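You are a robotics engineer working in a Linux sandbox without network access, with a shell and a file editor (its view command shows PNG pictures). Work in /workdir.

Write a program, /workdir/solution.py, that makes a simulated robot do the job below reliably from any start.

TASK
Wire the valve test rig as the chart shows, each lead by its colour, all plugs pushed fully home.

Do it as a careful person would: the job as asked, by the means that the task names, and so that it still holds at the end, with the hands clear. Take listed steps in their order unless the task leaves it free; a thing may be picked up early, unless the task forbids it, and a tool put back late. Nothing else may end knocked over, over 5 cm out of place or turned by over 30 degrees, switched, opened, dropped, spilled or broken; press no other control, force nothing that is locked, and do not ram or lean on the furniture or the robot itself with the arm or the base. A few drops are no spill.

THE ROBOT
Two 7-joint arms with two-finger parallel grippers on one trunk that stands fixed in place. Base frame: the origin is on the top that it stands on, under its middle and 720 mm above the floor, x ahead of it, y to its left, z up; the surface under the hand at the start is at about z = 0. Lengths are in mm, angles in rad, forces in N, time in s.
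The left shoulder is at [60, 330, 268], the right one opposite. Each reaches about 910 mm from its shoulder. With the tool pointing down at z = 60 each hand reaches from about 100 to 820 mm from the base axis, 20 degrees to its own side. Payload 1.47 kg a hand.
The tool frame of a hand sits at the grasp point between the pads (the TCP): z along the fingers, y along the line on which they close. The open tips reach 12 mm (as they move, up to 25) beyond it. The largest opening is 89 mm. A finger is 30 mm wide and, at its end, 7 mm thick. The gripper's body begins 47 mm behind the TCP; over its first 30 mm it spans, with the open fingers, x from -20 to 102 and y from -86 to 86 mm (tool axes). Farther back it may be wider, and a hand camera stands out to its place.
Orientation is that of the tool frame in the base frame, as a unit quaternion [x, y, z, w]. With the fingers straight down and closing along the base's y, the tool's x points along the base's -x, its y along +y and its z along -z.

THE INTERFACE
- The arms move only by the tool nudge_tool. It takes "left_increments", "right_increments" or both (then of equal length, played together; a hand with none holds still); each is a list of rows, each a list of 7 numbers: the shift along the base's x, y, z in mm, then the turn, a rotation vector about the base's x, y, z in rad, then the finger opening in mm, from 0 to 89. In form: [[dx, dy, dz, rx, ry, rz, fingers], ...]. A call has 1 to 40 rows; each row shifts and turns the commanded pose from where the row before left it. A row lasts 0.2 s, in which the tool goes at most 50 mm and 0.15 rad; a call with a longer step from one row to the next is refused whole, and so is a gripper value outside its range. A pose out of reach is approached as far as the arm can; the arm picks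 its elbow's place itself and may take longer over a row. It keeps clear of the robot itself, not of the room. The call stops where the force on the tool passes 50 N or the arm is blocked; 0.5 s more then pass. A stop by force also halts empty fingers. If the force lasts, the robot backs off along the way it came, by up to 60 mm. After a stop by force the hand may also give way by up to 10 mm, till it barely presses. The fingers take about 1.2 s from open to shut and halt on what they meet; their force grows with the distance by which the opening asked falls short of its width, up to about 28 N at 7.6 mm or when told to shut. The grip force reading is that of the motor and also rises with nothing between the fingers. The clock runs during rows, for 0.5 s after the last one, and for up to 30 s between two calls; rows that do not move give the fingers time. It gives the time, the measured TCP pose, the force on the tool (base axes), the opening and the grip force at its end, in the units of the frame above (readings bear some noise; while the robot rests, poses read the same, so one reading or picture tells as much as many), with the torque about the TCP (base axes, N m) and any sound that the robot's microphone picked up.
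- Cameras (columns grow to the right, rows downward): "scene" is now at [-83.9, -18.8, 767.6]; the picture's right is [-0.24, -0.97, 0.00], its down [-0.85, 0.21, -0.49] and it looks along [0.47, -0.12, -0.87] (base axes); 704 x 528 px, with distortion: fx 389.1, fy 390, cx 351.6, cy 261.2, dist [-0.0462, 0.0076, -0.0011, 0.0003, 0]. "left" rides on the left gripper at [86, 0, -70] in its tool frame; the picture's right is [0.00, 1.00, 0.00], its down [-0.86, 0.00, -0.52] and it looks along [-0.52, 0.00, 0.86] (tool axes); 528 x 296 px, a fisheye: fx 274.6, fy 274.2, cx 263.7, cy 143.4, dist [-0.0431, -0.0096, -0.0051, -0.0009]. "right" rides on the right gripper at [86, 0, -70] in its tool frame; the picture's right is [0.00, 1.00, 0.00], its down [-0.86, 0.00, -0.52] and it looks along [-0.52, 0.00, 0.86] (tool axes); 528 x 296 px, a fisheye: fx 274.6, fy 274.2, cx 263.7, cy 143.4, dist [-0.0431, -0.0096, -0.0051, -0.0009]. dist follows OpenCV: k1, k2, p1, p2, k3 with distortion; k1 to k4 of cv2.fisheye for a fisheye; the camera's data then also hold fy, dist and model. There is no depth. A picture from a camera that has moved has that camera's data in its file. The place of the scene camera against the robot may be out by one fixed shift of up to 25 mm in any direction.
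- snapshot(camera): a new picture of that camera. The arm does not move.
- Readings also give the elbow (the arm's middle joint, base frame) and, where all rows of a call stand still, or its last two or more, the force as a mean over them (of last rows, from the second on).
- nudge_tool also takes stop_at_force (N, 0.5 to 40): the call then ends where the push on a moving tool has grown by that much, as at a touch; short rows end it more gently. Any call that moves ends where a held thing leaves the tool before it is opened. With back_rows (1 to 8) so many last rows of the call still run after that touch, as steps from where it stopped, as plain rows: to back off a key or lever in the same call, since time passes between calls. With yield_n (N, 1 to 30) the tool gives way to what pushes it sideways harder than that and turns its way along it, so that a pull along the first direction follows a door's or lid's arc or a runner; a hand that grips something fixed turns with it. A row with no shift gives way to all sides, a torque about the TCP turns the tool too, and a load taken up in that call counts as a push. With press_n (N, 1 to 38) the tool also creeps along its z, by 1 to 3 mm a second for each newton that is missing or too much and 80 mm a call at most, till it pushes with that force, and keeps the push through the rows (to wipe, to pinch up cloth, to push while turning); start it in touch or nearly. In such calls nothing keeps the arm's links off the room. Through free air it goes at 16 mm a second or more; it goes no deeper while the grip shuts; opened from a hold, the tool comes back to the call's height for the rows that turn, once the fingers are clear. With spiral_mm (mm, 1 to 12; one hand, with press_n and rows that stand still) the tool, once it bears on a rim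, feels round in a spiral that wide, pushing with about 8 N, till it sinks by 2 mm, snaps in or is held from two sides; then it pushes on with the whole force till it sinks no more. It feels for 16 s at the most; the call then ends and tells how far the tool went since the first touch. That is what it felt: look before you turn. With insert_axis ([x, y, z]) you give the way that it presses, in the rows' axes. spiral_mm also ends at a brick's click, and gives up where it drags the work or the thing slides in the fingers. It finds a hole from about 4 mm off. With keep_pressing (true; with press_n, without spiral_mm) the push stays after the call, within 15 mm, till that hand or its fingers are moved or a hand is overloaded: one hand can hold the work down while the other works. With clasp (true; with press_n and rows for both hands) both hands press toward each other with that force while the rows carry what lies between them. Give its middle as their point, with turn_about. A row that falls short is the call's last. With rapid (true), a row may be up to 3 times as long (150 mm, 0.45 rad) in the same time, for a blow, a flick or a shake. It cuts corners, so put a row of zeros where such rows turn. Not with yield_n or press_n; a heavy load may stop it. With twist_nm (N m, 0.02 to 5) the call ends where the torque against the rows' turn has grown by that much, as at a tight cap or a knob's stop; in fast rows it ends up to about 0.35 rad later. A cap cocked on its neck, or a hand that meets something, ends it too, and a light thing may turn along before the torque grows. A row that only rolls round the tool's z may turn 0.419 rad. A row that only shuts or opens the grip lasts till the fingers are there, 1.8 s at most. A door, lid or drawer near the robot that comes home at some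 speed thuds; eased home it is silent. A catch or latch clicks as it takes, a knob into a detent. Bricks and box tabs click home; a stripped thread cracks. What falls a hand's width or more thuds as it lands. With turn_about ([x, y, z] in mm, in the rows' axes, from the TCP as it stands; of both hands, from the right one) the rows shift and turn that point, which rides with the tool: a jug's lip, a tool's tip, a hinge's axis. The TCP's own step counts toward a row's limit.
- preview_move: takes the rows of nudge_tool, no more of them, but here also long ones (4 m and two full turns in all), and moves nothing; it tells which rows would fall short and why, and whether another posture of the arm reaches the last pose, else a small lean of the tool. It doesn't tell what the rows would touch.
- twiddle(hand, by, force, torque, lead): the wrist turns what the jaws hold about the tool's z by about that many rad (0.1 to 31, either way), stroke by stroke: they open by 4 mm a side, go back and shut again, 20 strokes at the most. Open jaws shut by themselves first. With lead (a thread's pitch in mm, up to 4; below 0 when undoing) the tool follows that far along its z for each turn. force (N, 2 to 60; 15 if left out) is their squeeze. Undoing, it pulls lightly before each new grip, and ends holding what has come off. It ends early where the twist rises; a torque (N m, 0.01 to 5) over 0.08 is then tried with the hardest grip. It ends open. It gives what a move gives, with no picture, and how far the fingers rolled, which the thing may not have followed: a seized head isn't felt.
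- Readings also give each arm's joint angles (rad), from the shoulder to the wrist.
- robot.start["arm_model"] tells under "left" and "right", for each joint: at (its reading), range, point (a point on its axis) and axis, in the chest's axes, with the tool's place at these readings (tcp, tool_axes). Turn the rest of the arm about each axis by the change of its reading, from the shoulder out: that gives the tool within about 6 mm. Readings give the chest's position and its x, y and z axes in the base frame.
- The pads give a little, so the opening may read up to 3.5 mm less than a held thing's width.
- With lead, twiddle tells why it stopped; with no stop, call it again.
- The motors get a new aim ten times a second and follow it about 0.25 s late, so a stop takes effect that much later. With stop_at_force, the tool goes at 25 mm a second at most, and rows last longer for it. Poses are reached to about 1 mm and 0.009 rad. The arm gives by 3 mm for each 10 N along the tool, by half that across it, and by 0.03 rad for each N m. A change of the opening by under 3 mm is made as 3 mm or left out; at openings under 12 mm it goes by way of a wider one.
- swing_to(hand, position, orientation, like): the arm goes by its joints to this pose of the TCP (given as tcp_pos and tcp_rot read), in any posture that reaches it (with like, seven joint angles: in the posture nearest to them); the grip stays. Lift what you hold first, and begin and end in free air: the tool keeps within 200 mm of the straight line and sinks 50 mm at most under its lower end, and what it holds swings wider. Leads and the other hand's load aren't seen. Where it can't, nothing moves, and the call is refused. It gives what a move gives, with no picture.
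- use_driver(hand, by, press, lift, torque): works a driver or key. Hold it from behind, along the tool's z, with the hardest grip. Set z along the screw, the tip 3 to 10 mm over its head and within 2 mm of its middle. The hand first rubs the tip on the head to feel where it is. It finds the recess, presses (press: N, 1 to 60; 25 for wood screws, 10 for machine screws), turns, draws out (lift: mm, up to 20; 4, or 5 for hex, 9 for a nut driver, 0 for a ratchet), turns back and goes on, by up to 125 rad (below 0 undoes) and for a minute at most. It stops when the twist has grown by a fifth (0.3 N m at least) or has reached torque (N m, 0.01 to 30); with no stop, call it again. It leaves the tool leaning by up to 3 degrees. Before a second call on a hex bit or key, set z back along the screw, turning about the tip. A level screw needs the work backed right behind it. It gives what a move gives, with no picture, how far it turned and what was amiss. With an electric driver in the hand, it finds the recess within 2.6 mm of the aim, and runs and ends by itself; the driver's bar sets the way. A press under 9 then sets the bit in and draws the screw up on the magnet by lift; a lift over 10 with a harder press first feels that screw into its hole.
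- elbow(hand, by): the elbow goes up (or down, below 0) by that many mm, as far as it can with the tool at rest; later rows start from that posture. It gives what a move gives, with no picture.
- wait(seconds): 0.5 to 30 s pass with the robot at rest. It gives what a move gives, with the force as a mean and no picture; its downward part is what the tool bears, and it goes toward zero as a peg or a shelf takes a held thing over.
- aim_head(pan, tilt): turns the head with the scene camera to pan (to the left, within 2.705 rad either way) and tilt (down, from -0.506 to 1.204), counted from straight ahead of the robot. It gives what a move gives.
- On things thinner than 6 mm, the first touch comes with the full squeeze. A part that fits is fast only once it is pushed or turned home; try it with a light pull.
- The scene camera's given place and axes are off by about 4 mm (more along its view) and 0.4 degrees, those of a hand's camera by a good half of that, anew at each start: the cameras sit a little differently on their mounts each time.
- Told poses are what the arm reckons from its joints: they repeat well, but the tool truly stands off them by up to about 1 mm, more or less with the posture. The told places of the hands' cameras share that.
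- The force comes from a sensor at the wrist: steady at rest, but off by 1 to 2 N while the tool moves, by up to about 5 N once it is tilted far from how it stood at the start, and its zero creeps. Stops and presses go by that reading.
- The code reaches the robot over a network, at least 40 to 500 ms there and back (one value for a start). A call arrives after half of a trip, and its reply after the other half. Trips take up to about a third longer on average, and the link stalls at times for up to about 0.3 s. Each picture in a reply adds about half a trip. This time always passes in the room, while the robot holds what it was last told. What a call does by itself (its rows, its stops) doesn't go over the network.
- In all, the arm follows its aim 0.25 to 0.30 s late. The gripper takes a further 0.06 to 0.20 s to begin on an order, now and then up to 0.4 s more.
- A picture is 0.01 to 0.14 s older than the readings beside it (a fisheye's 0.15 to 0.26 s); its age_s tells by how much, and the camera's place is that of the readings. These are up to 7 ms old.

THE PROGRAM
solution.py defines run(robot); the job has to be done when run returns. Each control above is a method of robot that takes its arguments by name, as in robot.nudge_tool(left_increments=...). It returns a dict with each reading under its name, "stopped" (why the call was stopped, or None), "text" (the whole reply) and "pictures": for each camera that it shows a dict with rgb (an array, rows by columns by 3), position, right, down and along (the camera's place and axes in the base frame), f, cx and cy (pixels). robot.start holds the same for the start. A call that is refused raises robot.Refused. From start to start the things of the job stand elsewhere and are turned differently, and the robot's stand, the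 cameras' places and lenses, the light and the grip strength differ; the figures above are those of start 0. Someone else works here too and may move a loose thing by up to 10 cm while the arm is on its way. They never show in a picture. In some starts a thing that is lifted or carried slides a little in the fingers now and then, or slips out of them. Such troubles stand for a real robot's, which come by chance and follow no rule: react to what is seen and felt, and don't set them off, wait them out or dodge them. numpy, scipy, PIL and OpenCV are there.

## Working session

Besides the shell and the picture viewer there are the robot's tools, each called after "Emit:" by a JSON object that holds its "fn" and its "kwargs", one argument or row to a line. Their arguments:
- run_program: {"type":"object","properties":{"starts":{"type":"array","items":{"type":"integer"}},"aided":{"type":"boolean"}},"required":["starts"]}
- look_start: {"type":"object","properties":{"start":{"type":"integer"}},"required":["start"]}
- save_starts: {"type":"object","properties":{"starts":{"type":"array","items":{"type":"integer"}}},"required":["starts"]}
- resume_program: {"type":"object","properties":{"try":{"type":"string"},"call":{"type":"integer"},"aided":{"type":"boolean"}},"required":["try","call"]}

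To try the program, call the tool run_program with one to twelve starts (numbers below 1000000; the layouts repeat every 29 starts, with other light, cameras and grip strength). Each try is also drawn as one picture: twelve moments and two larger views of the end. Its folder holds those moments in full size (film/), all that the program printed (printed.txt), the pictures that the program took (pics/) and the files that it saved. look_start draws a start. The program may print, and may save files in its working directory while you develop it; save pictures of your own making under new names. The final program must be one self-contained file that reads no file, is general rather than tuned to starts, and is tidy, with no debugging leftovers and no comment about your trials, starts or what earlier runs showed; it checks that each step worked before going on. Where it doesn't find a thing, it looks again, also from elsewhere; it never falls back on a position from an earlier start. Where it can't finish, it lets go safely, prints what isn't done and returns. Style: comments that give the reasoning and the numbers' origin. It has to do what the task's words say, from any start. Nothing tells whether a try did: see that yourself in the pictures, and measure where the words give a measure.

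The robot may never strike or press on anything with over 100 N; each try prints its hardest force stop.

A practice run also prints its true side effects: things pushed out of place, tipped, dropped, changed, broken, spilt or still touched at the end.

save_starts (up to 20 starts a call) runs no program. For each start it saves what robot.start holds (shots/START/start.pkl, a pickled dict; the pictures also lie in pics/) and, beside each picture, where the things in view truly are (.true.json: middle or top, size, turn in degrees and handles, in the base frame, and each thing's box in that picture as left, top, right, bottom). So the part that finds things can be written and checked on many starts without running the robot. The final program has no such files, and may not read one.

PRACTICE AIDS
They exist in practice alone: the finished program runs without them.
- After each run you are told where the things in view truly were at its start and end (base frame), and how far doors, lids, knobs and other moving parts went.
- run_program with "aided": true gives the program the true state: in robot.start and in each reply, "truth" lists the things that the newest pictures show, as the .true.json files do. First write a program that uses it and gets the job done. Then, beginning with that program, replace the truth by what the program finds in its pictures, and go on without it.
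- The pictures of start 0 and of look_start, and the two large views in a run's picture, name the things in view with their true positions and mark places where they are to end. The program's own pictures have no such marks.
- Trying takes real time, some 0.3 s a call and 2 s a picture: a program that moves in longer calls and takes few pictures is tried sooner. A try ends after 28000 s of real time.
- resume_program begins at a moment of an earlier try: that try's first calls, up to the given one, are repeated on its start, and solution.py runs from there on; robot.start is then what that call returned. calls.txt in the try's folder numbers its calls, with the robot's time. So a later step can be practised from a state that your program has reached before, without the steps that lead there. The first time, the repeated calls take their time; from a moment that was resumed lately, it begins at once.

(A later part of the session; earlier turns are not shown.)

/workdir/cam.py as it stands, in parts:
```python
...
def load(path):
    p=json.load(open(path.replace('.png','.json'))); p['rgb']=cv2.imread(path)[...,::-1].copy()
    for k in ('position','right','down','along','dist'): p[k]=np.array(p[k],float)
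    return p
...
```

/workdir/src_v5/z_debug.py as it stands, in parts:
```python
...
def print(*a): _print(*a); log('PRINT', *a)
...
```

```bash
cd /workdir && for s in 126; do grep -E '^(RIG|SURVEY|DO|PRINT|INSPECT)' runs/030_start$s/log.txt | cut -c1-260 | head -130; done
```

```text
RIG [ 324.1 -187.4    0. ] 0.25783100780887047 [  8.  -13.2 -16. ] [array([-1.4, -0.5,  2.3]), array([ 0.6,  0.5, -1.6])]
SURVEY 45 HEATA:(-36,111,-88|0.92) TRIGGER:(-157,-9,84|0.82) DRIVEB:(-90,-145,101|0.76) LIGHT:(-108,75,-86|0.75) DRIVEA:(-179,109,-92|0.81) HEATB:(-102,-20,75|0.94) VAHEAT:(-38,465,91|0.96) VBHEAT:(-192,-366,-104|0.88) VADRIVE:(-170,465,87|0.82) VBDRIVE:(-22,-
DO 50 tow left HEAT A socket [323.6 -74.9  40. ] aim [0. 0. 0.] [-36.2 195.7  29.1  48.5  32.1   0. ] [-138.8  187.5   29.1   77.2   32.1    0. ]
SURVEY 77 HEATA:(-100,108,-72|0.85) TRIGGER:(-158,-9,84|0.82) DRIVEB:(-91,-144,102|0.75) LIGHT:(-110,74,-84|0.73) DRIVEA:(-178,110,-93|0.72) HEATB:(-102,-20,75|0.95) VAHEAT:(-40,441,61|0.94) VBHEAT:(-192,-366,-104|0.88) VADRIVE:(-169,465,91|0.82) VBDRIVE:(-23,
DO 82 connect right HEAT A socket [323.6 -74.9  40. ] aim [0. 0. 0.] [-102.9  116.6   27.1  -72.1   10.     0. ]
PRINT HEAT A: no room for the fingers
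SURVEY 102 HEATA:(-102,105,-72|0.85) TRIGGER:(-159,-11,84|0.79) DRIVEB:(-91,-144,102|0.75) LIGHT:(-110,71,-86|0.74) DRIVEA:(-178,107,-91|0.85) HEATB:(-102,-20,75|0.95) VAHEAT:(-41,441,62|0.95) VBHEAT:(-192,-365,-104|0.91) VADRIVE:(-170,465,91|0.78) VBDRIVE:(-2
DO 107 tow right TRIGGER socket [ 324.6 -299.9   40. ] aim [0. 0. 0.] [-159.7  -20.4   26.3   84.3    5.7    0. ] [-151.6    3.6   26.3   84.3    5.7    0. ] BODY
SURVEY 143 HEATA:(-100,108,-72|0.85) TRIGGER:(-149,11,84|0.83) DRIVEB:(-90,-144,101|0.75) LIGHT:(-110,74,-84|0.74) DRIVEA:(-178,109,-91|0.75) HEATB:(-103,-20,74|0.95) VAHEAT:(-41,441,61|0.94) VBHEAT:(-192,-366,-104|0.91) VADRIVE:(-170,465,90|0.82) VBDRIVE:(-23
DO 148 connect right TRIGGER socket [ 324.6 -299.9   40. ] aim [0. 0. 0.] [-150.2    2.3   27.1   83.6   10.     0. ]
PRINT TRIGGER: the right arm was held up
SURVEY 194 HEATA:(-100,108,-71|0.86) TRIGGER:(-149,14,91|0.82) DRIVEB:(-91,-142,103|0.77) LIGHT:(-110,74,-84|0.74) DRIVEA:(-178,109,-91|0.76) HEATB:(-103,-20,74|0.95) VAHEAT:(-40,441,61|0.94) VBHEAT:(-193,-366,-105|0.92) VADRIVE:(-170,465,90|0.82) VBDRIVE:(-23
DO 199 connect right TRIGGER socket [ 324.6 -299.9   40. ] aim [0. 0. 0.] [-149.2    5.    27.1   91.4   10.     0. ]
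PRINT TRIGGER: the right arm was held up
SURVEY 246 HEATA:(-100,108,-71|0.85) DRIVEB:(-91,-145,101|0.74) LIGHT:(-110,74,-84|0.73) DRIVEA:(-178,109,-91|0.75) HEATB:(-103,-20,74|0.95) VAHEAT:(-40,441,61|0.94) VBHEAT:(-193,-366,-104|0.88) VADRIVE:(-170,465,92|0.80) VBDRIVE:(-23,-497,-79|0.83) LIGHTPOWER
DO 251 connect right DRIVE B socket [ 324.4 -254.9   40. ] aim [0. 0. 0.] [ -88.8 -153.5   27.1  101.4   10.     0. ]
SURVEY 315 HEATA:(-100,108,-71|0.85) LIGHT:(-110,74,-84|0.73) DRIVEA:(-177,110,-91|0.73) HEATB:(-102,-20,74|0.95) VAHEAT:(-40,441,61|0.94) VBHEAT:(-192,-366,-104|0.90) VADRIVE:(-170,465,92|0.80) VBDRIVE:(-81,-357,-69|0.80) LIGHTPOWER:(-129,429,94|0.83) CAMERAT
DO 320 connect right LIGHT socket [ 323.8 -119.9   40. ] aim [ 0.8 -0.2  0. ] [-110.5   83.1   27.1  -83.6   10.     0. ]
PRINT LIGHT: no room for the fingers
SURVEY 339 HEATA:(-103,106,-71|0.93) LIGHT:(-111,71,-86|0.84) DRIVEA:(-179,107,-92|0.87) HEATB:(-102,-20,75|0.95) VAHEAT:(-40,441,61|0.94) VBHEAT:(-192,-366,-104|0.92) VADRIVE:(-169,465,90|0.78) VBDRIVE:(-81,-357,-69|0.83) LIGHTPOWER:(-129,429,94|0.81) CAMERAT
DO 344 tow left HEAT B socket [ 324.2 -209.9   40. ] aim [0. 0. 0.] [-103.   -22.1   26.3  255.     5.7    0. ] [-142.4   98.1   26.3  255.     5.7    0. ] BODY
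SURVEY 376 HEATA:(-100,108,-72|0.85) LIGHT:(-110,74,-84|0.74) DRIVEA:(-177,110,-93|0.82) HEATB:(-138,101,81|0.92) VAHEAT:(-40,442,61|0.94) VBHEAT:(-161,-258,-94|0.89) VADRIVE:(-170,465,89|0.81) VBDRIVE:(-80,-357,-69|0.86) LIGHTPOWER:(-129,429,94|0.83) CAMERATR
DO 381 connect right DRIVE A socket [ 324.  -164.9   40. ] aim [ 0.8 -0.2  0. ] [-177.   119.3   27.1  -92.9   10.     0. ]
SURVEY 439 HEATA:(-100,108,-72|0.81) LIGHT:(-109,75,-85|0.69) HEATB:(-137,101,83|0.91) VAHEAT:(-40,441,61|0.93) VBHEAT:(-162,-258,-94|0.91) VADRIVE:(-178,304,101|0.82) VBDRIVE:(-80,-358,-69|0.84) LIGHTPOWER:(-129,429,95|0.81) CAMERATRIGGER:(-147,-333,-90|0.76)
DO 444 connect left HEAT B socket [ 324.2 -209.9   40. ] aim [0. 0. 0.] [-138.6   92.    27.1   82.8   10.     0. ]
PRINT HEAT B: the lead is not where it was seen
SURVEY 459 HEATA:(-103,109,-74|0.72) LIGHT:(-111,73,-87|0.70) HEATB:(-140,103,78|0.73) VAHEAT:(-41,441,60|0.94) VBHEAT:(-162,-258,-95|0.91) VADRIVE:(-178,305,100|0.81) VBDRIVE:(-81,-357,-69|0.81) LIGHTPOWER:(-129,429,95|0.82) CAMERATRIGGER:(-147,-333,-90|0.75)
DO 464 connect left HEAT B socket [ 324.2 -209.9   40. ] aim [0. 0. 0.] [-142.2   93.8   27.1   77.9   10.     0. ]
PRINT HEAT B: the lead is not where it was seen
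SURVEY 478 HEATA:(-103,109,-74|0.79) LIGHT:(-111,74,-85|0.81) VAHEAT:(-41,441,60|0.95) VBHEAT:(-162,-258,-94|0.90) VADRIVE:(-176,304,98|0.80) VBDRIVE:(-81,-358,-70|0.81) LIGHTPOWER:(-130,429,94|0.82) CAMERATRIGGER:(-147,-333,-90|0.74) TRIGGER:none HEATB:(-140,
DO 483 connect left VALVE A HEAT socket [323.3  -4.9  40. ] aim [0. 0. 0.] [-46.3 431.4  27.8  60.   14.    0. ]
SURVEY 532 HEATA:(-86,105,-31|0.88) LIGHT:(-109,75,-87|0.71) VBHEAT:(-162,-258,-94|0.90) VADRIVE:(-179,304,101|0.82) VBDRIVE:(-80,-357,-69|0.84) LIGHTPOWER:(-129,429,95|0.82) CAMERATRIGGER:(-147,-333,-90|0.75) TRIGGER:(-152,27,81|0.48) HEATB:(-137,101,82|0.87)
DO 537 connect right HEAT A socket [323.6 -74.9  40. ] aim [-0.2 -0.3  0.1] [-93.8 109.3  27.1 -31.4  10.    0. ]
PRINT HEAT A: a finger came down on something
SURVEY 564 LIGHT:(-110,73,-87|0.68) VBHEAT:(-161,-258,-94|0.89) VADRIVE:(-178,303,101|0.82) VBDRIVE:(-81,-357,-69|0.85) LIGHTPOWER:(-129,429,95|0.82) CAMERATRIGGER:(-146,-333,-89|0.78) HEATA:(-88,102,-26|0.89) TRIGGER:(-151,27,80|0.49) HEATB:(-137,101,80|0.78)
DO 569 tow left LIGHT socket [ 323.8 -119.9   40. ] aim [-0.4  0.1 -0.3] [-111.1  155.5   26.3   88.8    5.7    0. ] [-199.2  131.9   26.3   88.8    5.7    0. ]
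SURVEY 595 LIGHT:(-147,60,-46|0.62) VBHEAT:(-163,-258,-97|0.89) VADRIVE:(-187,260,84|0.72) VBDRIVE:(-80,-357,-70|0.84) LIGHTPOWER:(-129,398,76|0.83) CAMERATRIGGER:(-147,-332,-91|0.79) HEATA:(-130,71,-24|0.80) TRIGGER:(-155,27,86|0.79) HEATB:(-163,101,84|0.70)
DO 600 connect right LIGHT socket [ 323.8 -119.9   40. ] aim [-0.2 -0.3  0.1] [-153.4   66.5   27.1  -45.7   10.     0. ]
PRINT LIGHT: the lead is not where it was seen
SURVEY 617 VBHEAT:(-163,-258,-95|0.90) VADRIVE:(-188,256,85|0.70) VBDRIVE:(-80,-358,-69|0.83) LIGHTPOWER:(-129,398,76|0.83) CAMERATRIGGER:(-147,-332,-90|0.75) HEATA:(-132,69,-22|0.57) TRIGGER:(-155,25,88|0.82) LIGHT:(-148,61,-46|0.37) HEATB:(-163,100,85|0.75)
DO 622 connect right VALVE B HEAT socket [ 324.9 -369.9   40. ] aim [-0.2 -0.3  0.1] [-162.2 -248.8   27.1  -95.    10.     0. ]
PRINT VALVE B HEAT: no room for the fingers
SURVEY 638 VBHEAT:(-161,-259,-98|0.91) VADRIVE:(-187,259,84|0.73) VBDRIVE:(-79,-356,-69|0.81) LIGHTPOWER:(-129,398,76|0.81) CAMERATRIGGER:(-147,-332,-91|0.77) HEATA:(-132,69,-22|0.57) TRIGGER:(-155,25,88|0.82) LIGHT:(-147,60,-47|0.37) HEATB:(-163,100,85|0.75)
DO 643 connect left VALVE A DRIVE socket [323.1  40.1  40. ] aim [-0.4  0.1 -0.3] [-188.4  250.5   27.1   84.3   10.     0. ]
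PRINT VALVE A DRIVE: no room for the fingers
SURVEY 654 VBHEAT:(-161,-259,-98|0.91) VADRIVE:(-189,259,82|0.49) VBDRIVE:(-79,-356,-69|0.81) LIGHTPOWER:(-129,398,76|0.82) CAMERATRIGGER:(-147,-332,-91|0.76) HEATA:(-132,69,-22|0.57) TRIGGER:(-155,25,88|0.82) LIGHT:(-147,60,-46|0.37) HEATB:(-163,100,85|0.75)
DO 659 connect right VALVE B DRIVE socket [ 325.1 -414.9   40. ] aim [-0.2 -0.3  0.1] [ -83.3 -345.6   27.8  -68.6   14.     0. ]
SURVEY 719 VBHEAT:(-163,-258,-96|0.93) VADRIVE:(-187,259,84|0.73) LIGHTPOWER:(-129,398,77|0.82) CAMERATRIGGER:(-148,-332,-91|0.78) HEATA:(-130,71,-24|0.81) TRIGGER:(-155,27,86|0.79) LIGHT:(-148,60,-46|0.63) HEATB:(-163,101,83|0.70)
DO 724 tow left LIGHT POWER socket [322.7 127.6  40. ] aim [-0.4  0.1 -0.3] [-141.1  354.4   26.3  255.8    5.7    0. ] [-133.2  330.4   26.3  255.8    5.7    0. ]
SURVEY 756 VBHEAT:(-163,-258,-96|0.93) VADRIVE:(-186,259,89|0.51) LIGHTPOWER:(-122,379,63|0.78) CAMERATRIGGER:(-148,-332,-91|0.77) HEATA:(-131,68,-26|0.83) TRIGGER:(-155,26,87|0.80) LIGHT:(-146,57,-49|0.71) HEATB:(-163,100,84|0.71)
DO 761 connect left LIGHT POWER socket [322.7 127.6  40. ] aim [-0.4  0.1 -0.3] [-126.   371.2   27.1   62.9   10.     0. ]
SURVEY 807 VBHEAT:(-163,-258,-96|0.93) VADRIVE:(-185,258,83|0.84) CAMERATRIGGER:(-148,-332,-91|0.78) HEATA:(-133,65,-31|0.85) TRIGGER:(-155,27,88|0.80) LIGHT:(-146,57,-52|0.72) HEATB:(-161,101,85|0.75)
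DO 812 connect right CAMERA TRIGGER socket [ 325.5 -502.4   40. ] aim [-0.1 -0.4 -0.1] [-147.4 -323.    27.1  -90.7   10.     0. ]
SURVEY 860 VBHEAT:(-145,-255,-109|0.90) VADRIVE:(-185,258,82|0.83) HEATA:(-133,65,-32|0.84) TRIGGER:(-140,-16,81|0.81) LIGHT:(-146,57,-52|0.72) HEATB:(-161,101,86|0.74)
DO 865 connect right VALVE B HEAT socket [ 324.9 -369.9   40. ] aim [-0.4 -0.4 -0.1] [-141.7 -246.9   27.1 -108.6   10.     0. ]
PRINT VALVE B HEAT: no room for the fingers
SURVEY 881 VBHEAT:(-142,-256,-113|0.89) VADRIVE:(-186,258,85|0.84) HEATA:(-133,65,-31|0.84) TRIGGER:(-139,-16,81|0.81) LIGHT:(-146,57,-52|0.72) HEATB:(-161,101,84|0.74)
DO 886 connect right HEAT A socket [323.6 -74.9  40. ] aim [-0.4 -0.4 -0.1] [-140.5   70.2   27.1  -31.4   10.     0. ]
PRINT HEAT A: no room for the fingers
SURVEY 904 VBHEAT:(-142,-256,-113|0.89) VADRIVE:(-184,258,82|0.83) HEATA:(-129,64,-30|0.49) TRIGGER:(-139,-18,81|0.80) LIGHT:(-145,54,-53|0.57) HEATB:(-161,101,84|0.76)
DO 909 connect right TRIGGER socket [ 324.6 -299.9   40. ] aim [-0.4 -0.4 -0.1] [-140.1  -26.6   27.1   81.4   10.     0. ]
PRINT TRIGGER: no room for the fingers
SURVEY 931 VBHEAT:(-142,-256,-113|0.89) VADRIVE:(-185,258,83|0.83) HEATA:(-131,71,-49|0.71) TRIGGER:(-140,-13,80|0.74) LIGHT:(-147,57,-53|0.48) HEATB:(-161,101,84|0.76)
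DO 936 connect right LIGHT socket [ 323.8 -119.9   40. ] aim [-0.4 -0.4 -0.1] [-152.    63.8   27.1  -52.9   10.     0. ]
PRINT LIGHT: no room for the fingers
SURVEY 953 VBHEAT:(-144,-255,-109|0.89) VADRIVE:(-185,258,83|0.84) HEATA:(-130,63,-29|0.66) TRIGGER:(-140,-13,80|0.74) LIGHT:(-148,55,-51|0.59) HEATB:(-162,98,84|0.78)
DO 958 tow left LIGHT socket [ 323.8 -119.9   40. ] aim [-1.   0.  -0.4] [-158.3  173.7   26.3   69.3    5.7    0. ] [-150.1  277.8   26.3   64.1    5.7    0. ]
PRINT LIGHT: the lead snagged
SURVEY 990 VBHEAT:(-146,-254,-108|0.83) VADRIVE:(-187,258,82|0.84) HEATA:(-149,34,-58|0.69) TRIGGER:(-137,-19,82|0.72) LIGHT:(-146,60,-71|0.74) HEATB:(-171,101,97|0.64)
DO 995 connect right HEAT A socket [323.6 -74.9  40. ] aim [-0.4 -0.4 -0.1] [-153.4   41.9   27.1  -57.9   10.     0. ]
PRINT HEAT A: no room for the fingers
SURVEY 1011 VBHEAT:(-147,-255,-108|0.86) VADRIVE:(-185,258,77|0.82) HEATA:(-149,31,-54|0.70) TRIGGER:(-137,-19,84|0.47) LIGHT:(-147,57,-71|0.77) HEATB:(-172,98,94|0.67)
DO 1016 tow left LIGHT socket [ 323.8 -119.9   40. ] aim [-1.   0.  -0.4] [-161.4  161.6   26.3   75.3    5.7    0. ] [-122.   249.9   26.3   56.8    5.7    0. ]
SURVEY 1042 VBHEAT:(-145,-253,-106|0.86) VADRIVE:(-186,258,79|0.86) HEATA:(-151,90,-64|0.57) TRIGGER:(-137,-17,84|0.72) HEATB:(-173,101,104|0.59) LIGHT:(-147,147,-100|0.79)
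DO 1047 tow left VALVE A DRIVE socket [323.1  40.1  40. ] aim [-1.   0.  -0.4] [-199.3  152.6   29.1  237.8   32.1    0. ] [-194.   -31.    29.1  274.6   32.1    0. ]
SURVEY 1093 VBHEAT:(-145,-253,-106|0.85) VADRIVE:(-203,78,82|0.77) HEATA:(-150,92,-64|0.66) TRIGGER:(-138,-16,79|0.64) HEATB:(-170,102,96|0.60) LIGHT:(-147,147,-100|0.80)
DO 1098 connect right VALVE A DRIVE socket [323.1  40.1  40. ] aim [-0.4 -0.4 -0.1] [-204.7   68.9   27.1   82.1   10.     0. ]
SURVEY 1184 VBHEAT:(-145,-252,-109|0.81) HEATA:(-150,92,-65|0.66) TRIGGER:(-137,-21,80|0.64) HEATB:(-170,102,96|0.59) LIGHT:(-146,147,-100|0.78)
DO 1189 connect right HEAT A socket [323.6 -74.9  40. ] aim [ 0.6 -0.4  0. ] [-153.9  100.3   27.1  -65.    10.     0. ]
PRINT HEAT A: no room for the fingers
SURVEY 1207 VBHEAT:(-145,-252,-108|0.81) TRIGGER:(-137,-18,81|0.66) HEATB:(-172,101,100|0.63) HEATA:(-151,89,-64|0.77) LIGHT:(-149,142,-97|0.94)
DO 1212 connect right HEAT B socket [ 324.2 -209.9   40. ] aim [ 0.6 -0.4  0. ] [-170.1   91.6   27.1  100.    10.     0. ]
PRINT HEAT B: no room for the fingers
SURVEY 1234 VBHEAT:(-145,-253,-106|0.86) TRIGGER:(-137,-16,82|0.66) HEATB:(-172,104,96|0.64) HEATA:(-152,94,-64|0.77) LIGHT:(-149,142,-97|0.69)
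DO 1239 tow left HEAT B socket [ 324.2 -209.9   40. ] aim [-1.   0.  -0.4] [-162.7   42.5   26.3  277.4    5.7    0. ] [-186.8   18.6   26.3  277.4    5.7    0. ]
SURVEY 1265 VBHEAT:(-141,-266,-109|0.87) TRIGGER:(-138,-23,82|0.80) HEATB:(-195,79,97|0.95) HEATA:(-151,92,-64|0.93) LIGHT:(-146,147,-99|0.78)
DO 1270 connect right VALVE B HEAT socket [ 324.9 -369.9   40. ] aim [ 0.6 -0.4  0. ] [-138.  -257.3   27.1 -109.3   10.     0. ]
PRINT VALVE B HEAT: no room for the fingers
SURVEY 1286 TRIGGER:(-138,-23,81|0.80) HEATB:(-195,79,97|0.95) VBHEAT:(-139,-266,-109|0.90) HEATA:(-151,93,-64|0.93) LIGHT:(-146,147,-99|0.77)
DO 1291 connect right HEAT B socket [ 324.2 -209.9   40. ] aim [ 0.6 -0.4  0. ] [-194.2   69.9   27.1   97.2   10.     0. ]
SURVEY 1366 TRIGGER:(-139,-24,83|0.82) VBHEAT:(-144,-265,-110|0.83) HEATA:(-151,93,-64|0.92) LIGHT:(-146,147,-100|0.78)
DO 1371 tow left HEAT A socket [323.6 -74.9  40. ] aim [-1.   0.  -0.4] [-179.8  167.5   26.3   92.4    5.7    0. ] [-188.1  111.5   26.3   92.4    5.7    0. ]
SURVEY 1397 TRIGGER:(-139,-24,81|0.82) VBHEAT:(-144,-265,-109|0.82) HEATA:(-172,31,-74|0.93) LIGHT:(-146,147,-100|0.76)
DO 1402 connect right HEAT A socket [323.6 -74.9  40. ] aim [ 0.9 -0.4 -0.3] [-174.3   40.    27.1  -73.6   10.     0. ]
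SURVEY 1453 TRIGGER:(-139,-24,82|0.82) VBHEAT:(-144,-265,-109|0.83) LIGHT:(-147,146,-99|0.65)
DO 1458 connect left LIGHT socket [ 323.8 -119.9   40. ] aim [-1.   0.  -0.4] [-145.7  155.2   27.1  -99.3   10.     0. ]
PRINT LIGHT: no room for the fingers
SURVEY 1471 TRIGGER:(-139,-24,83|0.82) VBHEAT:(-144,-265,-110|0.84) LIGHT:(-149,143,-98|0.73)
DO 1476 tow left LIGHT socket [ 323.8 -119.9   40. ] aim [-1.   0.  -0.4] [-128.5  252.4   26.3 -105.7    5.7    0. ] [-136.4  404.5   26.3  -95.8    5.7    0. ]
SURVEY 1522 TRIGGER:(-139,-24,83|0.82) VBHEAT:(-144,-265,-110|0.83) LIGHT:(-129,297,-73|0.81)
DO 1527 connect left LIGHT socket [ 323.8 -119.9   40. ] aim [-1.   0.  -0.4] [-131.3  305.5   27.1  -72.9   10.     0. ]
SURVEY 1609 TRIGGER:(-139,-24,83|0.82) VBHEAT:(-144,-265,-109|0.84)
DO 1614 connect right TRIGGER socket [ 324.6 -299.9   40. ] aim [ 0.9 -0.6 -0.2] [-140.2  -33.1   27.1   82.9   10.     0. ]
PRINT TRIGGER: the right arm was held up
SURVEY 1661 TRIGGER:(-141,-23,85|0.82) VBHEAT:(-132,-302,-94|0.93)
DO 1666 tow right TRIGGER socket [ 324.6 -299.9   40. ] aim [ 0.9 -0.6 -0.2] [-143.6  -68.9   29.1  275.8   32.1    0. ] [-119.5  -45.1   29.1  275.8   32.1    0. ]
SURVEY 1696 VBHEAT:(-117,-293,-90|0.93) TRIGGER:(-119,-14,84|0.80)
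DO 1701 connect right VALVE B HEAT socket [ 324.9 -369.9   40. ] aim [ 0.9 -0.6 -0.2] [-117.4 -283.9   27.1  -90.    10.     0. ]
SURVEY 1754 TRIGGER:(-120,-27,79|0.81)
DO 1759 connect right TRIGGER socket [ 324.6 -299.9   40. ] aim [ 0.3 -0.5 -0.2] [-121.4  -35.6   27.1   78.6   10.     0. ]
PRINT TRIGGER: no room for the fingers
SURVEY 1784 TRIGGER:(-120,-25,79|0.88)
DO 1789 tow right TRIGGER socket [ 324.6 -299.9   40. ] aim [ 0.3 -0.5 -0.2] [-128.6  -68.9   29.1  265.8   32.1    0. ] [-120.7  -45.    29.1  268.6   32.1    0. ]
PRINT TRIGGER: a finger came down on something
SURVEY 1813 TRIGGER:(-120,-27,76|0.81)
DO 1818 connect right TRIGGER socket [ 324.6 -299.9   40. ] aim [ 0.3 -0.5 -0.2] [-121.9  -35.5   27.1   76.4   10.     0. ]
PRINT TRIGGER: a finger came down on something
SURVEY 1848 TRIGGER:(-120,-27,76|0.81)
DO 1853 tow right TRIGGER socket [ 324.6 -299.9   40. ] aim [ 0.3 -0.5 -0.2] [-128.8  -71.9   29.1  266.8   32.1    0. ] [-136.7  -47.9   29.1  266.8   32.1    0. ]
PRINT TRIGGER: a finger came down on something
SURVEY 1877 TRIGGER:(-120,-27,76|0.81)
DO 1882 tow right TRIGGER socket [ 324.6 -299.9   40. ] aim [ 0.3 -0.5 -0.2] [-127.6  -95.7   29.1  117.7   32.1    0. ] [-186.1 -327.8   29.1   89.    32.1    0. ]
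PRINT TRIGGER: the lead snagged
SURVEY 1911 TRIGGER:(-152,-29,101|0.82)
DO 1916 connect right TRIGGER socket [ 324.6 -299.9   40. ] aim [ 0.3 -0.5 -0.2] [-149.9  -38.    27.1  101.4   10.     0. ]
PRINT TRIGGER: the right arm was held up
SURVEY 1961 TRIGGER:(-152,-29,99|0.82)
DO 1966 connect right TRIGGER socket [ 324.6 -299.9   40. ] aim [ 0.3 -0.5 -0.2] [-150.8  -38.2   27.1   99.3   10.     0. ]
PRINT TRIGGER: the right arm was held up
SURVEY 2013 TRIGGER:(-153,-30,96|0.80)
```

```bash
cd /workdir && python -c "
import pickle,numpy as np
np.set_printoptions(precision=0,suppress=True,linewidth=200)
L=pickle.load(open('leads29.pkl','rb')); print(type(L), len(L)); print(L[14] if not isinstance(L,dict) else L[14])
"; cat fake.py | head -120
```

```text
<class 'dict'> 29
{'DRIVE B': (array([-228.,  -91.]), array([-153., -394.])), 'DRIVE A': (array([-217.,  118.]), array([-197.,  430.])), 'HEAT A': (array([-137.,  -22.]), array([-88., 287.])), 'HEAT B': (array([-165.,   52.]), array([-161., -261.])), 'LIGHT': (array([-90.,  78.]), array([-40., 387.])), 'TRIGGER': (array([ -88., -117.]), array([ -70., -429.]))}
# kinematic stand-in with elastic ropes, for checking the planning logic
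import os; os.environ['OMP_NUM_THREADS']=os.environ['OPENBLAS_NUM_THREADS']='1'
exec(open('dev.py').read())
LAY=pickle.load(open('layouts.pkl','rb'))
TRUE=pickle.load(open('leads29.pkl','rb'))
STIFF=float(os.environ.get('STIFF',500))
class Rope:
    """nodes 10 mm apart from plug front to plug front; 4 rigid links at each end"""
    def __init__(s,P):
        s.P=P[:,:2].copy(); d=np.diff(s.P,axis=0); s.L=np.linalg.norm(d,axis=1); s.k0=np.diff(np.unwrap(np.arctan2(d[:,1],d[:,0]))); s.n=len(P)
        s.kb=np.full(s.n-2,STIFF); s.kb[:4]=s.kb[-4:]=1e6; s.mu=np.ones(s.n); s.mu[:3]=s.mu[-3:]=5; s.fix={}
    def solve(s,fix,air=0):
        """fix: link -> (first node place, angle)"""
        fix={**s.fix,**fix}; P0=s.P.copy(); d=np.diff(P0,axis=0); x=np.r_[P0[0],np.unwrap(np.arctan2(d[:,1],d[:,0]))]; n=s.n; T=np.tril(np.ones((n,n-1)),-1); D=np.diff(np.eye(n+1)[2:],axis=0)
        mu=s.mu.copy()
        for k in fix: mu[abs(np.arange(n)-k)*10<(60 if k in s.fix else air)]*=0.05
        for it in range(14):
            a=x[2:]; P=x[:2]+T@(s.L[:,None]*np.c_[np.cos(a),np.sin(a)])
            Jx=np.c_[np.ones(n),np.zeros(n),T*(-s.L*np.sin(a))]; Jy=np.c_[np.zeros(n),np.ones(n),T*(s.L*np.cos(a))]
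            r=P-P0; w=mu/np.maximum(np.linalg.norm(r,axis=1),0.3 if it else 5)
            H=D.T@(s.kb[:,None]*10*D)+Jx.T@(w[:,None]*Jx)+Jy.T@(w[:,None]*Jy); g=D.T@(s.kb*10*(np.diff(a)-s.k0))+Jx.T@(w*r[:,0])+Jy.T@(w*r[:,1])
            for k,(p,ang) in fix.items():
                H+=100*(np.outer(Jx[k],Jx[k])+np.outer(Jy[k],Jy[k])); g+=100*(Jx[k]*(P[k,0]-p[0])+Jy[k]*(P[k,1]-p[1])); H[k+2,k+2]+=1e6; g[k+2]+=1e6*wrap(a[k]-ang)
            st=np.linalg.solve(H+1e-3*np.eye(n+1),g); x=x-st*min(1,0.3/max(abs(st[2:]).max(),1e-9))
        a=x[2:]; s.P=x[:2]+T@(s.L[:,None]*np.c_[np.cos(a),np.sin(a)])
    def plug(s,port,colour):
        P=s.P[::-1] if port else s.P; ax=np.r_[unit(P[0]-P[3]),0]; return Plug(colour,np.r_[P[0],RADIUS[colour]]-14*ax,ax)
    def dense(s): return np.c_[np.linspace(s.P[:-1],s.P[1:],5).reshape(-1,2),np.full(5*(s.n-1),3)]
class Fake:
    class Refused(Exception): pass
    def __init__(s,start): s.start=start; s.r=dict(start); s.held=None; s.calls=0
    def pose(s,h):
        y,r,t=Rotation.from_matrix(Rotation.from_quat(s.r[h+'_tcp_rot']).as_matrix()*(-1,1,-1)).as_euler('ZXY'); return np.r_[s.r[h+'_tcp_pos'],y,-t,r]
    def set(s,h,p,R,q):
        old=s.pose(h); s.r.update({h+'_tcp_pos':p,h+'_tcp_rot':Rotation.from_matrix(R).as_quat(),h+'_joint angles':q}); new=s.pose(h); new[3]=old[3]+wrap(new[3]-old[3]); s.calls+=1
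        if s.held and s.held[0]==h:
            _,rope,k,off,ang=s.held
            for t in np.linspace(0,1,int(max(np.linalg.norm((new-old)[:2])/15,abs(new-old)[3]/.15))+2)[1:]:
                p=old+t*(new-old); f=fingertips(p); rope.solve({k:((f+turn(Z,p[3])@off)[:2],p[3]+ang)},air=1.2*f[2]+30*(f[2]>5))
        return dict(s.r)
    def swing_to(s,hand,position,orientation,like): return s.set(hand,vec(*position),Rotation.from_quat(orientation).as_matrix(),vec(*like))
    def nudge_tool(s,**kw):
        h='left' if 'left_increments' in kw else 'right'; rows=np.array(kw[h+'_increments']); d=rows.sum(0); g=rows[-1,6]; job=s.job
        p=vec(*s.r[h+'_tcp_pos'])+d[:3]; R=Rotation.from_rotvec(d[3:6]).as_matrix()@Rotation.from_quat(s.r[h+'_tcp_rot']).as_matrix(); p[2]-=min((p+R@CORNER)[2],0); q=vec(*s.r[h+'_joint angles'])
        if abs(d[:6]).max()>0:
            Q=postures(h,p,R,0.02); c=np.abs(Q-q).sum(1)
            if len(Q) and c.min()<2.5: q=Q[c.argmin()]
            else: job.story.append('!unreachable')
        s.set(h,p,R,q)
        if g>0:
            s.r[h+'_opening']=g
            if s.held and s.held[0]==h:
                rope=s.held[1]; s.held=None; e=job.cur
                if job.act=='connect' and s.r[h+'_tcp_pos'][2]>45: k=rope.n-2 if e.at_port else 0; a=job.rig.socket(e.name)[:2]; rope.fix[k]=(a-(rope.L[-1],0),0) if e.at_port else (a,np.pi)
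                rope.solve({})
        elif not s.held:
            e=job.cur; rope=job.ropes[e]; P=s.pose(h); f=fingertips(P); k=np.linalg.norm(rope.P[:-1]-(f+(10 if P[4]<.3 else 0)*heading(P[3]))[:2],axis=1).argmin(); d=rope.P[k+1]-rope.P[k]
            a=np.arctan2(d[1],d[0])-P[3]; s.held=(h,rope,k,np.r_[rope.P[k]-f[:2],0]@turn(Z,P[3]),np.pi*np.round(a/np.pi)); s.r[h+'_opening']=2*RADIUS[e.colour] if job.act=='connect' or job.body else 3
        return dict(s.r)
def make(seed):
    rnd=np.random.RandomState(seed); x,y,_=LAY[seed%29]; rig=Rig(x,y)
    rb=Fake(pickle.load(open(f'shots/{seed%29}/start.pkl','rb'))); job=Job(rb); job.rig=rig; rb.job=job
    rows={'HEAT A':(-55,235),'LIGHT':(-125,240),'DRIVE A':(-225,220),'TRIGGER':(-70,-240),'DRIVE B':(-145,-250),'HEAT B':(-205,-215)}
    job.ropes={}
    for e in job.ends:
        if e.at_port: continue
        while True:
            c=vec(*rows[e.name])+rnd.uniform(-1,1,2)*(40,55); a=np.sign(c[1])*np.pi/2+rnd.uniform(-.28,.28); true=seed<58 and e.name in TRUE[seed%29]
            if true: p0,p1=TRUE[seed%29][e.name]; c=(p0+p1)/2; a=np.arctan2(*(p1-p0)[::-1])
            s=np.linspace(-156,156,35); u=vec(np.cos(a),np.sin(a)); w=vec(-u[1],u[0])
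            p=c+s[:,None]*u+(rnd.choice([-1,1])*16*np.sin(s/156*2*np.pi)*np.cos(s/156*np.pi/2))[:,None]*w
            p=np.vstack([p[0]-np.arange(4,0,-1)[:,None]*9.5*u,p,p[-1]+np.arange(1,5)[:,None]*9.5*u]); P=rig.to_base(np.c_[p,0*p[:,0]+3])
            if true or rig.gap(P).min()>14 and min(np.linalg.norm((P-shoulder(h))[:,:2],axis=1).min() for h in HANDS)>85 and abs(p[:,1]).max()<540: break
        job.ropes[e]=job.ropes[e.mate]=Rope(P)
    return job
plug_of=lambda job,e:job.ropes[e].plug(e.at_port,e.colour)
Arm.look=lambda a:a.robot.job
def _push(job,arm,seat,pin): arm.go(seat); return pin,True
Job.push=_push; Job.inspect=lambda j:None
Plug.find_again=lambda p,job,reach:plug_of(job,job.cur)
def _fa(st,job,reach):
    P=job.ropes[job.cur].dense(); k=np.linalg.norm(P-st.centre,axis=1).argmin(); return Stretch(st.colour,st.centre,st.axis)
Stretch.find_again=_fa
def _hem(piece,job):
    e=job.cur; L=(np.concatenate([r.dense() for o,r in job.ropes.items() if r is not job.ropes[e]])-piece.centre)@turn(Z,piece.yaw)
    return ((L[:,0]>-21)&(L[:,0]<6)&(abs(L[:,1])<20)).any() or ((L[:,0]>0)&(L[:,0]<14+PIN[e.colour])&(abs(L[:,1])<4)).any()
Plug.hemmed_in=_hem
def _survey(job,more=()):
    job.table=T=Table(job.rig,[])
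    for c in RADIUS:
        m=np.zeros(len(T.spots))
        for e,r in job.ropes.items():
            if e.colour==c:
                for d in grid((-2,2),(-2,2),[0]): m[T.index(r.dense()+d)]=1
                if not e.seated:
                    p=plug_of(job,e); m[T.index(p.centre+grid(np.arange(-14,15,2),np.arange(-7,8,2),[0])@turn(Z,p.yaw).T)]=1
        T.covers[c]=m
    for e in job.ends:
        if not e.seated:
            p=plug_of(job,e); e.awkward&=e.plug is not None and np.linalg.norm(p.centre-e.plug.centre)<12; e.plug,e.loose=p,True
    job.film.append(draw(job))
Job.survey=_survey
_next=Job.next_move
def nxt(job,**k):
    t=time.time(); m=_next(job,**k); job.tmax=max(job.tmax,time.time()-t)
    if m:
        job.cur=e=m[1]; p=job.rig.from_base(e.plug.centre); job.act=m[0].__name__; job.body=isinstance(m[4],Body); tag=m[2].hand[0].upper()+':'+''.join(w[0] for w in e.name.split())
        if job.act=='connect': job.story.append(tag+'%+.0f'%np.degrees(m[4])*int(m[4]!=0)+'LOOP'*int(abs(m[3][3])>3.8))
        else: job.story.append('t'+'B'*job.body+tag+'(%.0f,%.0f,%.0f|b%.0f t%.1f s%.1f d%.0f)'%(*p[:2],np.degrees(e.plug.yaw),np.linalg.norm(m[4].centre-e.plug.tail),m[3][4],wrap(2*(m[3][3]-m[4].yaw))/2,np.linalg.norm((m[5]-m[3])[:2])))
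        label(job.film[-1],job.story[-1])
    return m
Job.next_move=nxt
def draw(job):
    im=np.full((200,400,3),90,'u1'); f=lambda P:np.round(np.c_[200-job.rig.from_base(P)[:,1]/3,40-job.rig.from_base(P)[:,0]/3]).astype(np.int32)
    for b in FIXTURES[:8]: cv2.rectangle(im,*map(tuple,f(job.rig.to_base(b)).tolist()),(150,150,150))
    for c,r in ((shoulder('left'),20),(shoulder('right'),20),(0*X,17)): cv2.circle(im,tuple(f(c[None])[0].tolist()),r,(200,200,200))
    for e,r in job.ropes.items():
        col=dict(red=(255,0,0),teal=(0,200,255),yellow=(255,255,0),black=(0,0,0))[e.colour]; cv2.polylines(im,[f(np.c_[r.P,0*r.P[:,0]])],False,col,1,cv2.LINE_AA); p=plug_of(job,e); cv2.polylines(im,[f(np.array([p.tail,p.centre+14*p.axis]))],False,col,4)
    return im
def begin(seed):
```

```bash
cd /workdir && awk '/^DO 148 /,/^SURVEY 194/' runs/030_start126/log.txt | cut -c1-290
```

```text
DO 148 connect right TRIGGER socket [ 324.6 -299.9   40. ] aim [0. 0. 0.] [-150.2    2.3   27.1   83.6   10.     0. ]
149 t203 take<connect r nudge [0. 0. 0.] -> [ 280.1 -577.2  450.2] [-73.9  -0.1  19.9] F [ 0.3 -0.3  0. ] M [5 6 0] op 22.4 g 0.1 gap 70 q4 1.45 q7 2.92 Q -2.70,-0.66,1.06,1.45,0.54,2.32,2.92  
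150 t205 approach<take r swing  -> [ 460.8 -490.4  497.6] [-22.3   4.6 -18.3] F [ 0.   0.2 -0.3] M [-1 -1  0] op 22.4 g 0.0 gap 123 q4 1.62 q7 2.61 Q -1.93,-0.69,0.82,1.62,0.78,1.75,2.61  
151 t207 approach<take r swing  -> [ 523.3 -305.1  633.3] [ 13.5  -8.9 -56.7] F [0.3 0.2 0.2] M [-2  6 -1] op 22.4 g 0.0 gap 49 q4 1.77 q7 2.26 Q -1.22,-0.76,0.58,1.77,1.06,1.22,2.26  
152 t208 approach<take r swing  -> [ 435.7 -203.4  767.4] [ 23.5 -16.6 -93. ] F [0.6 0.2 0. ] M [2 0 1] op 22.4 g 0.0 gap 62 q4 1.94 q7 1.92 Q -0.51,-0.84,0.34,1.94,1.36,0.68,1.92  
153 t210 approach<take r swing  -> [ 378.7 -242.5  780.8] [  24.8   -3.5 -111.2] F [0.5 0.2 0. ] M [ 1 -1  2] op 22.4 g 0.1 gap 192 q4 2.10 q7 1.58 Q 0.17,-0.91,0.10,2.10,1.66,0.18,1.58  
154 t212 approach<take r swing  -> [ 408.7 -235.5  626.7] [ 27.7  11.6 -95.7] F [0.5 0.3 0. ] M [0 1 1] op 22.4 g 0.1 gap 168 q4 2.27 q7 1.23 Q 0.88,-0.98,-0.13,2.27,1.95,-0.35,1.23  
155 t213 approach<take r swing  -> [ 336.4 -148.2  397. ] [ 41.1   8.2 -56.5] F [0.5 0.  0.3] M [-3  7  4] op 22.4 g 0.1 gap 151 q4 2.43 q7 0.88 Q 1.58,-1.03,-0.37,2.43,2.24,-0.88,0.88  
156 t215 approach<take r swing  -> [ 174.  -186.   250.3] [ 83.4   0.  -10.2] F [-0.1  0.2 -0.2] M [-3  0  0] op 22.4 g 0.1 gap 87 q4 2.58 q7 0.52 Q 2.27,-1.08,-0.61,2.58,2.53,-1.40,0.52  
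157 t216 approach<take r swing  -> [ 174.  -185.6  200.4] [83.6  0.1 -9.9] F [ 0.  -0.2  0.2] M [ 3  1 -1] op 22.4 g 0.1 gap 117 q4 2.68 q7 0.29 Q 2.00,-0.92,-0.63,2.68,2.59,-1.14,0.29  
158 t217 approach<take r swing  -> [ 174.  -185.5  151.4] [83.6  0.1 -9.9] F [0.1 0.1 0.1] M [-1  3  1] op 22.4 g 0.0 gap 104 q4 2.78 q7 0.25 Q 1.93,-0.82,-0.68,2.78,2.56,-0.95,0.25  
159 t218 approach<take r swing  -> [ 174.1 -185.7  102.3] [ 83.6  -0.  -10. ] F [ 0.1 -0.2  0.2] M [2 3 1] op 22.4 g 0.1 gap 98 q4 2.85 q7 0.17 Q 1.85,-0.65,-0.73,2.85,2.55,-0.71,0.17  
160 t219 take<connect r nudge [0. 0. 0.] -> [ 174.  -185.7  102.4] [ 83.6  -0.  -10. ] F [ 0.2 -0.2  0.3] M [2 4 1] op 22.4 g 0.0 gap 98 q4 2.85 q7 0.17 Q 1.85,-0.65,-0.73,2.85,2.55,-0.71,0.17  
161 take<connect snap right
162 t220 travel<take r swing  -> [ 173.2 -184.7   51.8] [85.5  0.1 -9.9] F [0.2 0.  0.2] M [0 4 1] op 22.4 g 0.1 gap 108 q4 2.90 q7 0.17 Q 1.93,-0.46,-0.87,2.90,2.49,-0.46,0.17  
163 t221 take<connect r nudge [0. 0. 0.] -> [ 173.2 -184.6   52. ] [85.5  0.1 -9.9] F [ 0.4 -0.2  0.1] M [3 8 1] op 22.4 g 0.1 gap 108 q4 2.90 q7 0.17 Q 1.93,-0.46,-0.87,2.90,2.49,-0.46,0.17  
164 take<connect snap right
165 t222 take<connect r nudge stop [-0.4  1.  -6.9] -> [ 173.  -183.8   45.1] [ 85.1   0.  -10.3] F [ 0.1 -0.1  0.1] M [3 3 1] op 22.4 g 0.0 gap 109 q4 2.91 q7 0.18 Q 1.93,-0.43,-0.88,2.91,2.49,-0.42,0.18  
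166 t225 touch_down<take r nudge stop [ -0.2   0.2 -22. ] -> [ 173.1 -183.6   27.3] [85.1  0.  -9.7] F [-0.1 -0.5  0.9] M [5 0 0] op 22.4 g 0.3 gap 117 q4 2.91 q7 0.18 Q 2.01,-0.32,-0.97,2.91,2.49,-0.32,0.18  stopped in row 11 (right hand): the force on the tool changed by as much as was a
167 t227 take<connect r nudge [0. 0. 0.] -> [ 173.1 -183.6   27.4] [85.1  0.  -9.8] F [-0.1 -0.4  0.8] M [6 4 1] op 13.9 g 28.0 gap 117 q4 2.91 q7 0.18 Q 2.01,-0.33,-0.97,2.91,2.49,-0.32,0.18  
168 t228 lift<connect r nudge stop [ 0.  0. 25.] -> [ 173.2 -183.6   52.6] [85.1  0.  -9.8] F [-0.1 -0.5 -0.1] M [5 0 0] op 13.9 g 27.8 gap 108 q4 2.90 q7 0.18 Q 1.93,-0.45,-0.86,2.90,2.50,-0.46,0.18  
169 t229 travel<connect r swing  -> [ 173.3 -181.4   76.3] [85.   0.  -9.8] F [ 0.1 -0.5 -0.3] M [7 3 0] op 13.9 g 28.3 gap 105 q4 2.87 q7 0.17 Q 1.90,-0.55,-0.80,2.87,2.52,-0.58,0.17  
170 t230 travel<connect r swing  -> [ 172.4 -183.9  102.2] [85.1  0.  -9.7] F [ 0.   0.1 -0.6] M [-1  2  0] op 13.9 g 28.1 gap 98 q4 2.85 q7 0.12 Q 1.84,-0.63,-0.72,2.85,2.58,-0.70,0.12  
171 t231 travel<connect r swing  -> [ 185.8 -197.8  101.3] [74.5  0.1 -9.9] F [-0.3 -0.1 -0.1] M [ 3 -3 -1] op 13.9 g 28.7 gap 93 q4 2.86 q7 0.19 Q 1.69,-0.62,-0.68,2.86,2.60,-0.68,0.19  
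172 t232 travel<connect r swing  -> [ 197.8 -213.4  100. ] [ 63.4   0.1 -10.1] F [-0.1  0.   0. ] M [ 2 -1  0] op 13.9 g 27.6 gap 89 q4 2.87 q7 0.29 Q 1.57,-0.62,-0.64,2.87,2.60,-0.68,0.29  
172 travel<connect swing_to REFUSED it found no way there; nothing moved 1.46,-0.60,-0.62,2.87,2.59,-0.67,0.40
173 t233 travel<connect r nudge [ 13.4 -13.9  -0.6] -> [ 202.9 -218.6  100. ] [ 59.2  -0.  -10. ] F [ 0.1  0.4 -0.2] M [-1  2 -1] op 13.9 g 28.0 gap 89 q4 2.87 q7 0.34 Q 1.53,-0.61,-0.63,2.87,2.60,-0.68,0.34  
173 travel<connect swing_to REFUSED it found no way there; nothing moved 1.36,-0.58,-0.60,2.87,2.59,-0.66,0.50
174 t234 travel<connect r nudge [ 19.9 -24.4  -1.4] -> [ 202.9 -218.5  100. ] [ 59.2   0.1 -10. ] F [ 0.2  0.2 -0.2] M [0 3 0] op 13.9 g 28.2 gap 89 q4 2.87 q7 0.33 Q 1.53,-0.61,-0.63,2.87,2.60,-0.68,0.33  
PRINT TRIGGER: the right arm was held up
175 t235 let_go<work r swing  -> [ 202.8 -218.5  100. ] [ 59.2   0.1 -10. ] F [ 0.1  0.3 -0.1] M [-1  1  0] op 13.9 g 28.0 gap 89 q4 2.87 q7 0.33 Q 1.53,-0.61,-0.63,2.87,2.60,-0.68,0.33  
176 t236 let_go<work r swing  -> [ 197.8 -213.3   99.7] [ 63.5   0.  -10. ] F [0.1 0.  0.1] M [2 2 1] op 13.9 g 28.1 gap 89 q4 2.87 q7 0.29 Q 1.57,-0.61,-0.64,2.87,2.60,-0.68,0.29  
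177 t237 let_go<work r swing  -> [ 185.5 -198.1  100.8] [ 74.7   0.  -10. ] F [ 0.2 -0.1  0.1] M [2 4 0] op 13.9 g 27.7 gap 92 q4 2.86 q7 0.18 Q 1.68,-0.61,-0.67,2.86,2.60,-0.68,0.18  
178 t238 let_go<work r swing  -> [ 172.1 -184.   102.6] [ 85.2  -0.1 -10. ] F [ 0.  -0.3 -0.2] M [4 2 0] op 13.9 g 27.3 gap 96 q4 2.84 q7 0.07 Q 1.80,-0.61,-0.70,2.84,2.61,-0.69,0.07  
179 t239 let_go<work r swing  -> [ 173.7 -181.4   76.4] [85.2 -0.1 -9.9] F [ 0.3 -0.2  0.3] M [2 4 1] op 13.9 g 28.3 gap 104 q4 2.87 q7 0.14 Q 1.88,-0.54,-0.79,2.87,2.54,-0.58,0.14  
180 t240 let_go<work r swing  -> [ 173.7 -183.9   52.1] [ 85.2  -0.1 -10. ] F [0. 0. 0.] M [1 1 0] op 13.9 g 28.0 gap 107 q4 2.90 q7 0.15 Q 1.91,-0.44,-0.85,2.90,2.51,-0.45,0.15  
181 t244 touch_down<let_go r nudge stop [  0.   0. -29.] -> [ 173.4 -183.4   27.5] [85.2 -0.1 -9.9] F [ 0.1 -0.1  0.8] M [-4  5  0] op 13.9 g 27.8 gap 117 q4 2.91 q7 0.15 Q 2.00,-0.32,-0.96,2.91,2.51,-0.31,0.15  stopped in row 15 (right hand): the force on the tool changed by as much as wa
182 t245 let_go<work r nudge [0. 0. 0.] -> [ 173.4 -183.4   27.5] [85.2 -0.1 -9.9] F [0.2 0.1 0.3] M [1 3 0] op 23.8 g 0.0 gap 117 q4 2.91 q7 0.15 Q 2.00,-0.32,-0.96,2.91,2.51,-0.31,0.15  
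183 t246 let_go<work r nudge [ 0.  0. 25.] -> [ 173.7 -183.4   52.4] [ 85.2  -0.1 -10. ] F [ 0.  -0.1  0.1] M [1 2 0] op 23.8 g 0.0 gap 107 q4 2.90 q7 0.15 Q 1.91,-0.44,-0.85,2.90,2.52,-0.46,0.15  
184 t247 park<let_go r swing  -> [ 173.4 -183.9  103.1] [ 85.2  -0.1 -10. ] F [ 0.2  0.  -0.1] M [1 4 0] op 23.8 g 0.0 gap 98 q4 2.85 q7 0.13 Q 1.84,-0.64,-0.72,2.85,2.57,-0.71,0.13  
185 t248 park<let_go r swing  -> [ 173.3 -183.3  151.9] [ 85.2  -0.1 -10. ] F [ 0.  -0.1 -0.1] M [2 2 0] op 23.8 g 0.1 gap 105 q4 2.78 q7 0.24 Q 1.95,-0.83,-0.69,2.78,2.55,-0.95,0.24  
186 t249 park<let_go r swing  -> [ 173.8 -183.6  201.3] [ 85.2  -0.1 -10. ] F [ 0.2  0.1 -0.1] M [-1  4  0] op 23.8 g 0.0 gap 118 q4 2.67 q7 0.24 Q 1.99,-0.90,-0.62,2.67,2.60,-1.13,0.24  
187 t250 park<let_go r swing  -> [ 173.7 -183.2  249.9] [ 85.2   0.  -10. ] F [ 0.  -0.3  0.1] M [ 4  2 -1] op 23.8 g 0.0 gap 82 q4 2.58 q7 0.51 Q 2.30,-1.08,-0.62,2.58,2.52,-1.40,0.51  
188 t252 park<let_go r swing  -> [ 339.8 -146.8  398. ] [ 42.1   7.1 -56.7] F [0.2 0.1 0.1] M [-1  3  1] op 23.8 g 0.0 gap 151 q4 2.41 q7 0.81 Q 1.55,-1.01,-0.38,2.41,2.28,-0.84,0.81  
189 t254 park<let_go r swing  -> [ 412.  -238.5  629.7] [ 27.5  10.2 -96. ] F [-0.2  0.4  0.4] M [-1  7 -5] op 23.8 g 0.0 gap 169 q4 2.25 q7 1.17 Q 0.87,-0.97,-0.14,2.25,1.97,-0.34,1.17  
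190 t255 park<let_go r swing  -> [ 378.  -246.7  785.7] [  24.2   -4.9 -111.8] F [-0.1  0.4  0.8] M [-2 10 -4] op 23.8 g 0.1 gap 191 q4 2.09 q7 1.54 Q 0.15,-0.91,0.10,2.09,1.67,0.20,1.54  
191 t257 park<let_go r swing  -> [ 433.1 -206.2  772.6] [ 23.4 -18.5 -93.6] F [ 0.2  0.1 -0.1] M [ 1 -1  1] op 23.8 g 0.1 gap 60 q4 1.93 q7 1.88 Q -0.53,-0.84,0.33,1.93,1.38,0.70,1.88  
192 t259 park<let_go r swing  -> [ 521.5 -306.5  637.6] [ 13.6 -10.5 -57.2] F [0.4 0.1 0.2] M [-1  6  0] op 23.8 g 0.1 gap 50 q4 1.77 q7 2.23 Q -1.24,-0.78,0.57,1.77,1.08,1.23,2.23  
193 t260 park<let_go r swing  -> [ 459.  -491.2  499.6] [-21.6   3.9 -18.6] F [ 0.3  0.  -0.2] M [0 5 1] op 23.8 g 0.1 gap 120 q4 1.61 q7 2.58 Q -1.95,-0.70,0.82,1.61,0.80,1.76,2.58  
194 t262 park<let_go r swing  -> [ 279.3 -577.7  449.9] [-74.1   0.1  20. ] F [-0.2 -0.3 -0.2] M [ 6  0 -1] op 23.8 g 0.0 gap 68 q4 1.45 q7 2.92 Q -2.70,-0.66,1.06,1.45,0.55,2.32,2.92  
195 scene_view<survey snap scene
196 t263 survey<work l nudge [0. 0. 0.] -> [280.6 222.7 449.7] [-0.   0.1 20.1] F [-0.1  0.1  0.3] M [ 0 -3  1] op 17.5 g 0.1 gap 192 q4 1.77 q7 -2.65 Q 0.68,-0.42,-0.24,1.77,0.07,2.10,-2.65  
197 survey<work snap left
198 t264 survey<work r nudge [0. 0. 0.] -> [ 279.7 -577.5  450. ] [-73.9   0.1  20. ] F [ 0.2 -0.4  0.2] M [5 4 1] op 23.8 g 0.2 gap 69 q4 1.45 q7 2.92 Q -2.70,-0.66,1.06,1.45,0.54,2.32,2.92  
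199 survey<work snap right
SURVEY 194 HEATA:(-100,108,-71|0.86) TRIGGER:(-149,14,91|0.82) DRIVEB:(-91,-142,103|0.77) LIGHT:(-110,74,-84|0.74) DRIVEA:(-178,109,-91|0.76) HEATB:(-103,-20,74|0.95) VAHEAT:(-40,441,61|0.94) VBHEAT:(-193,-366,-105|0.92) VADRIVE:(-170,465,90|0.82) VBDRIVE:(-23,-498,-79|0.83) LIGHTPOWER:(-1
```

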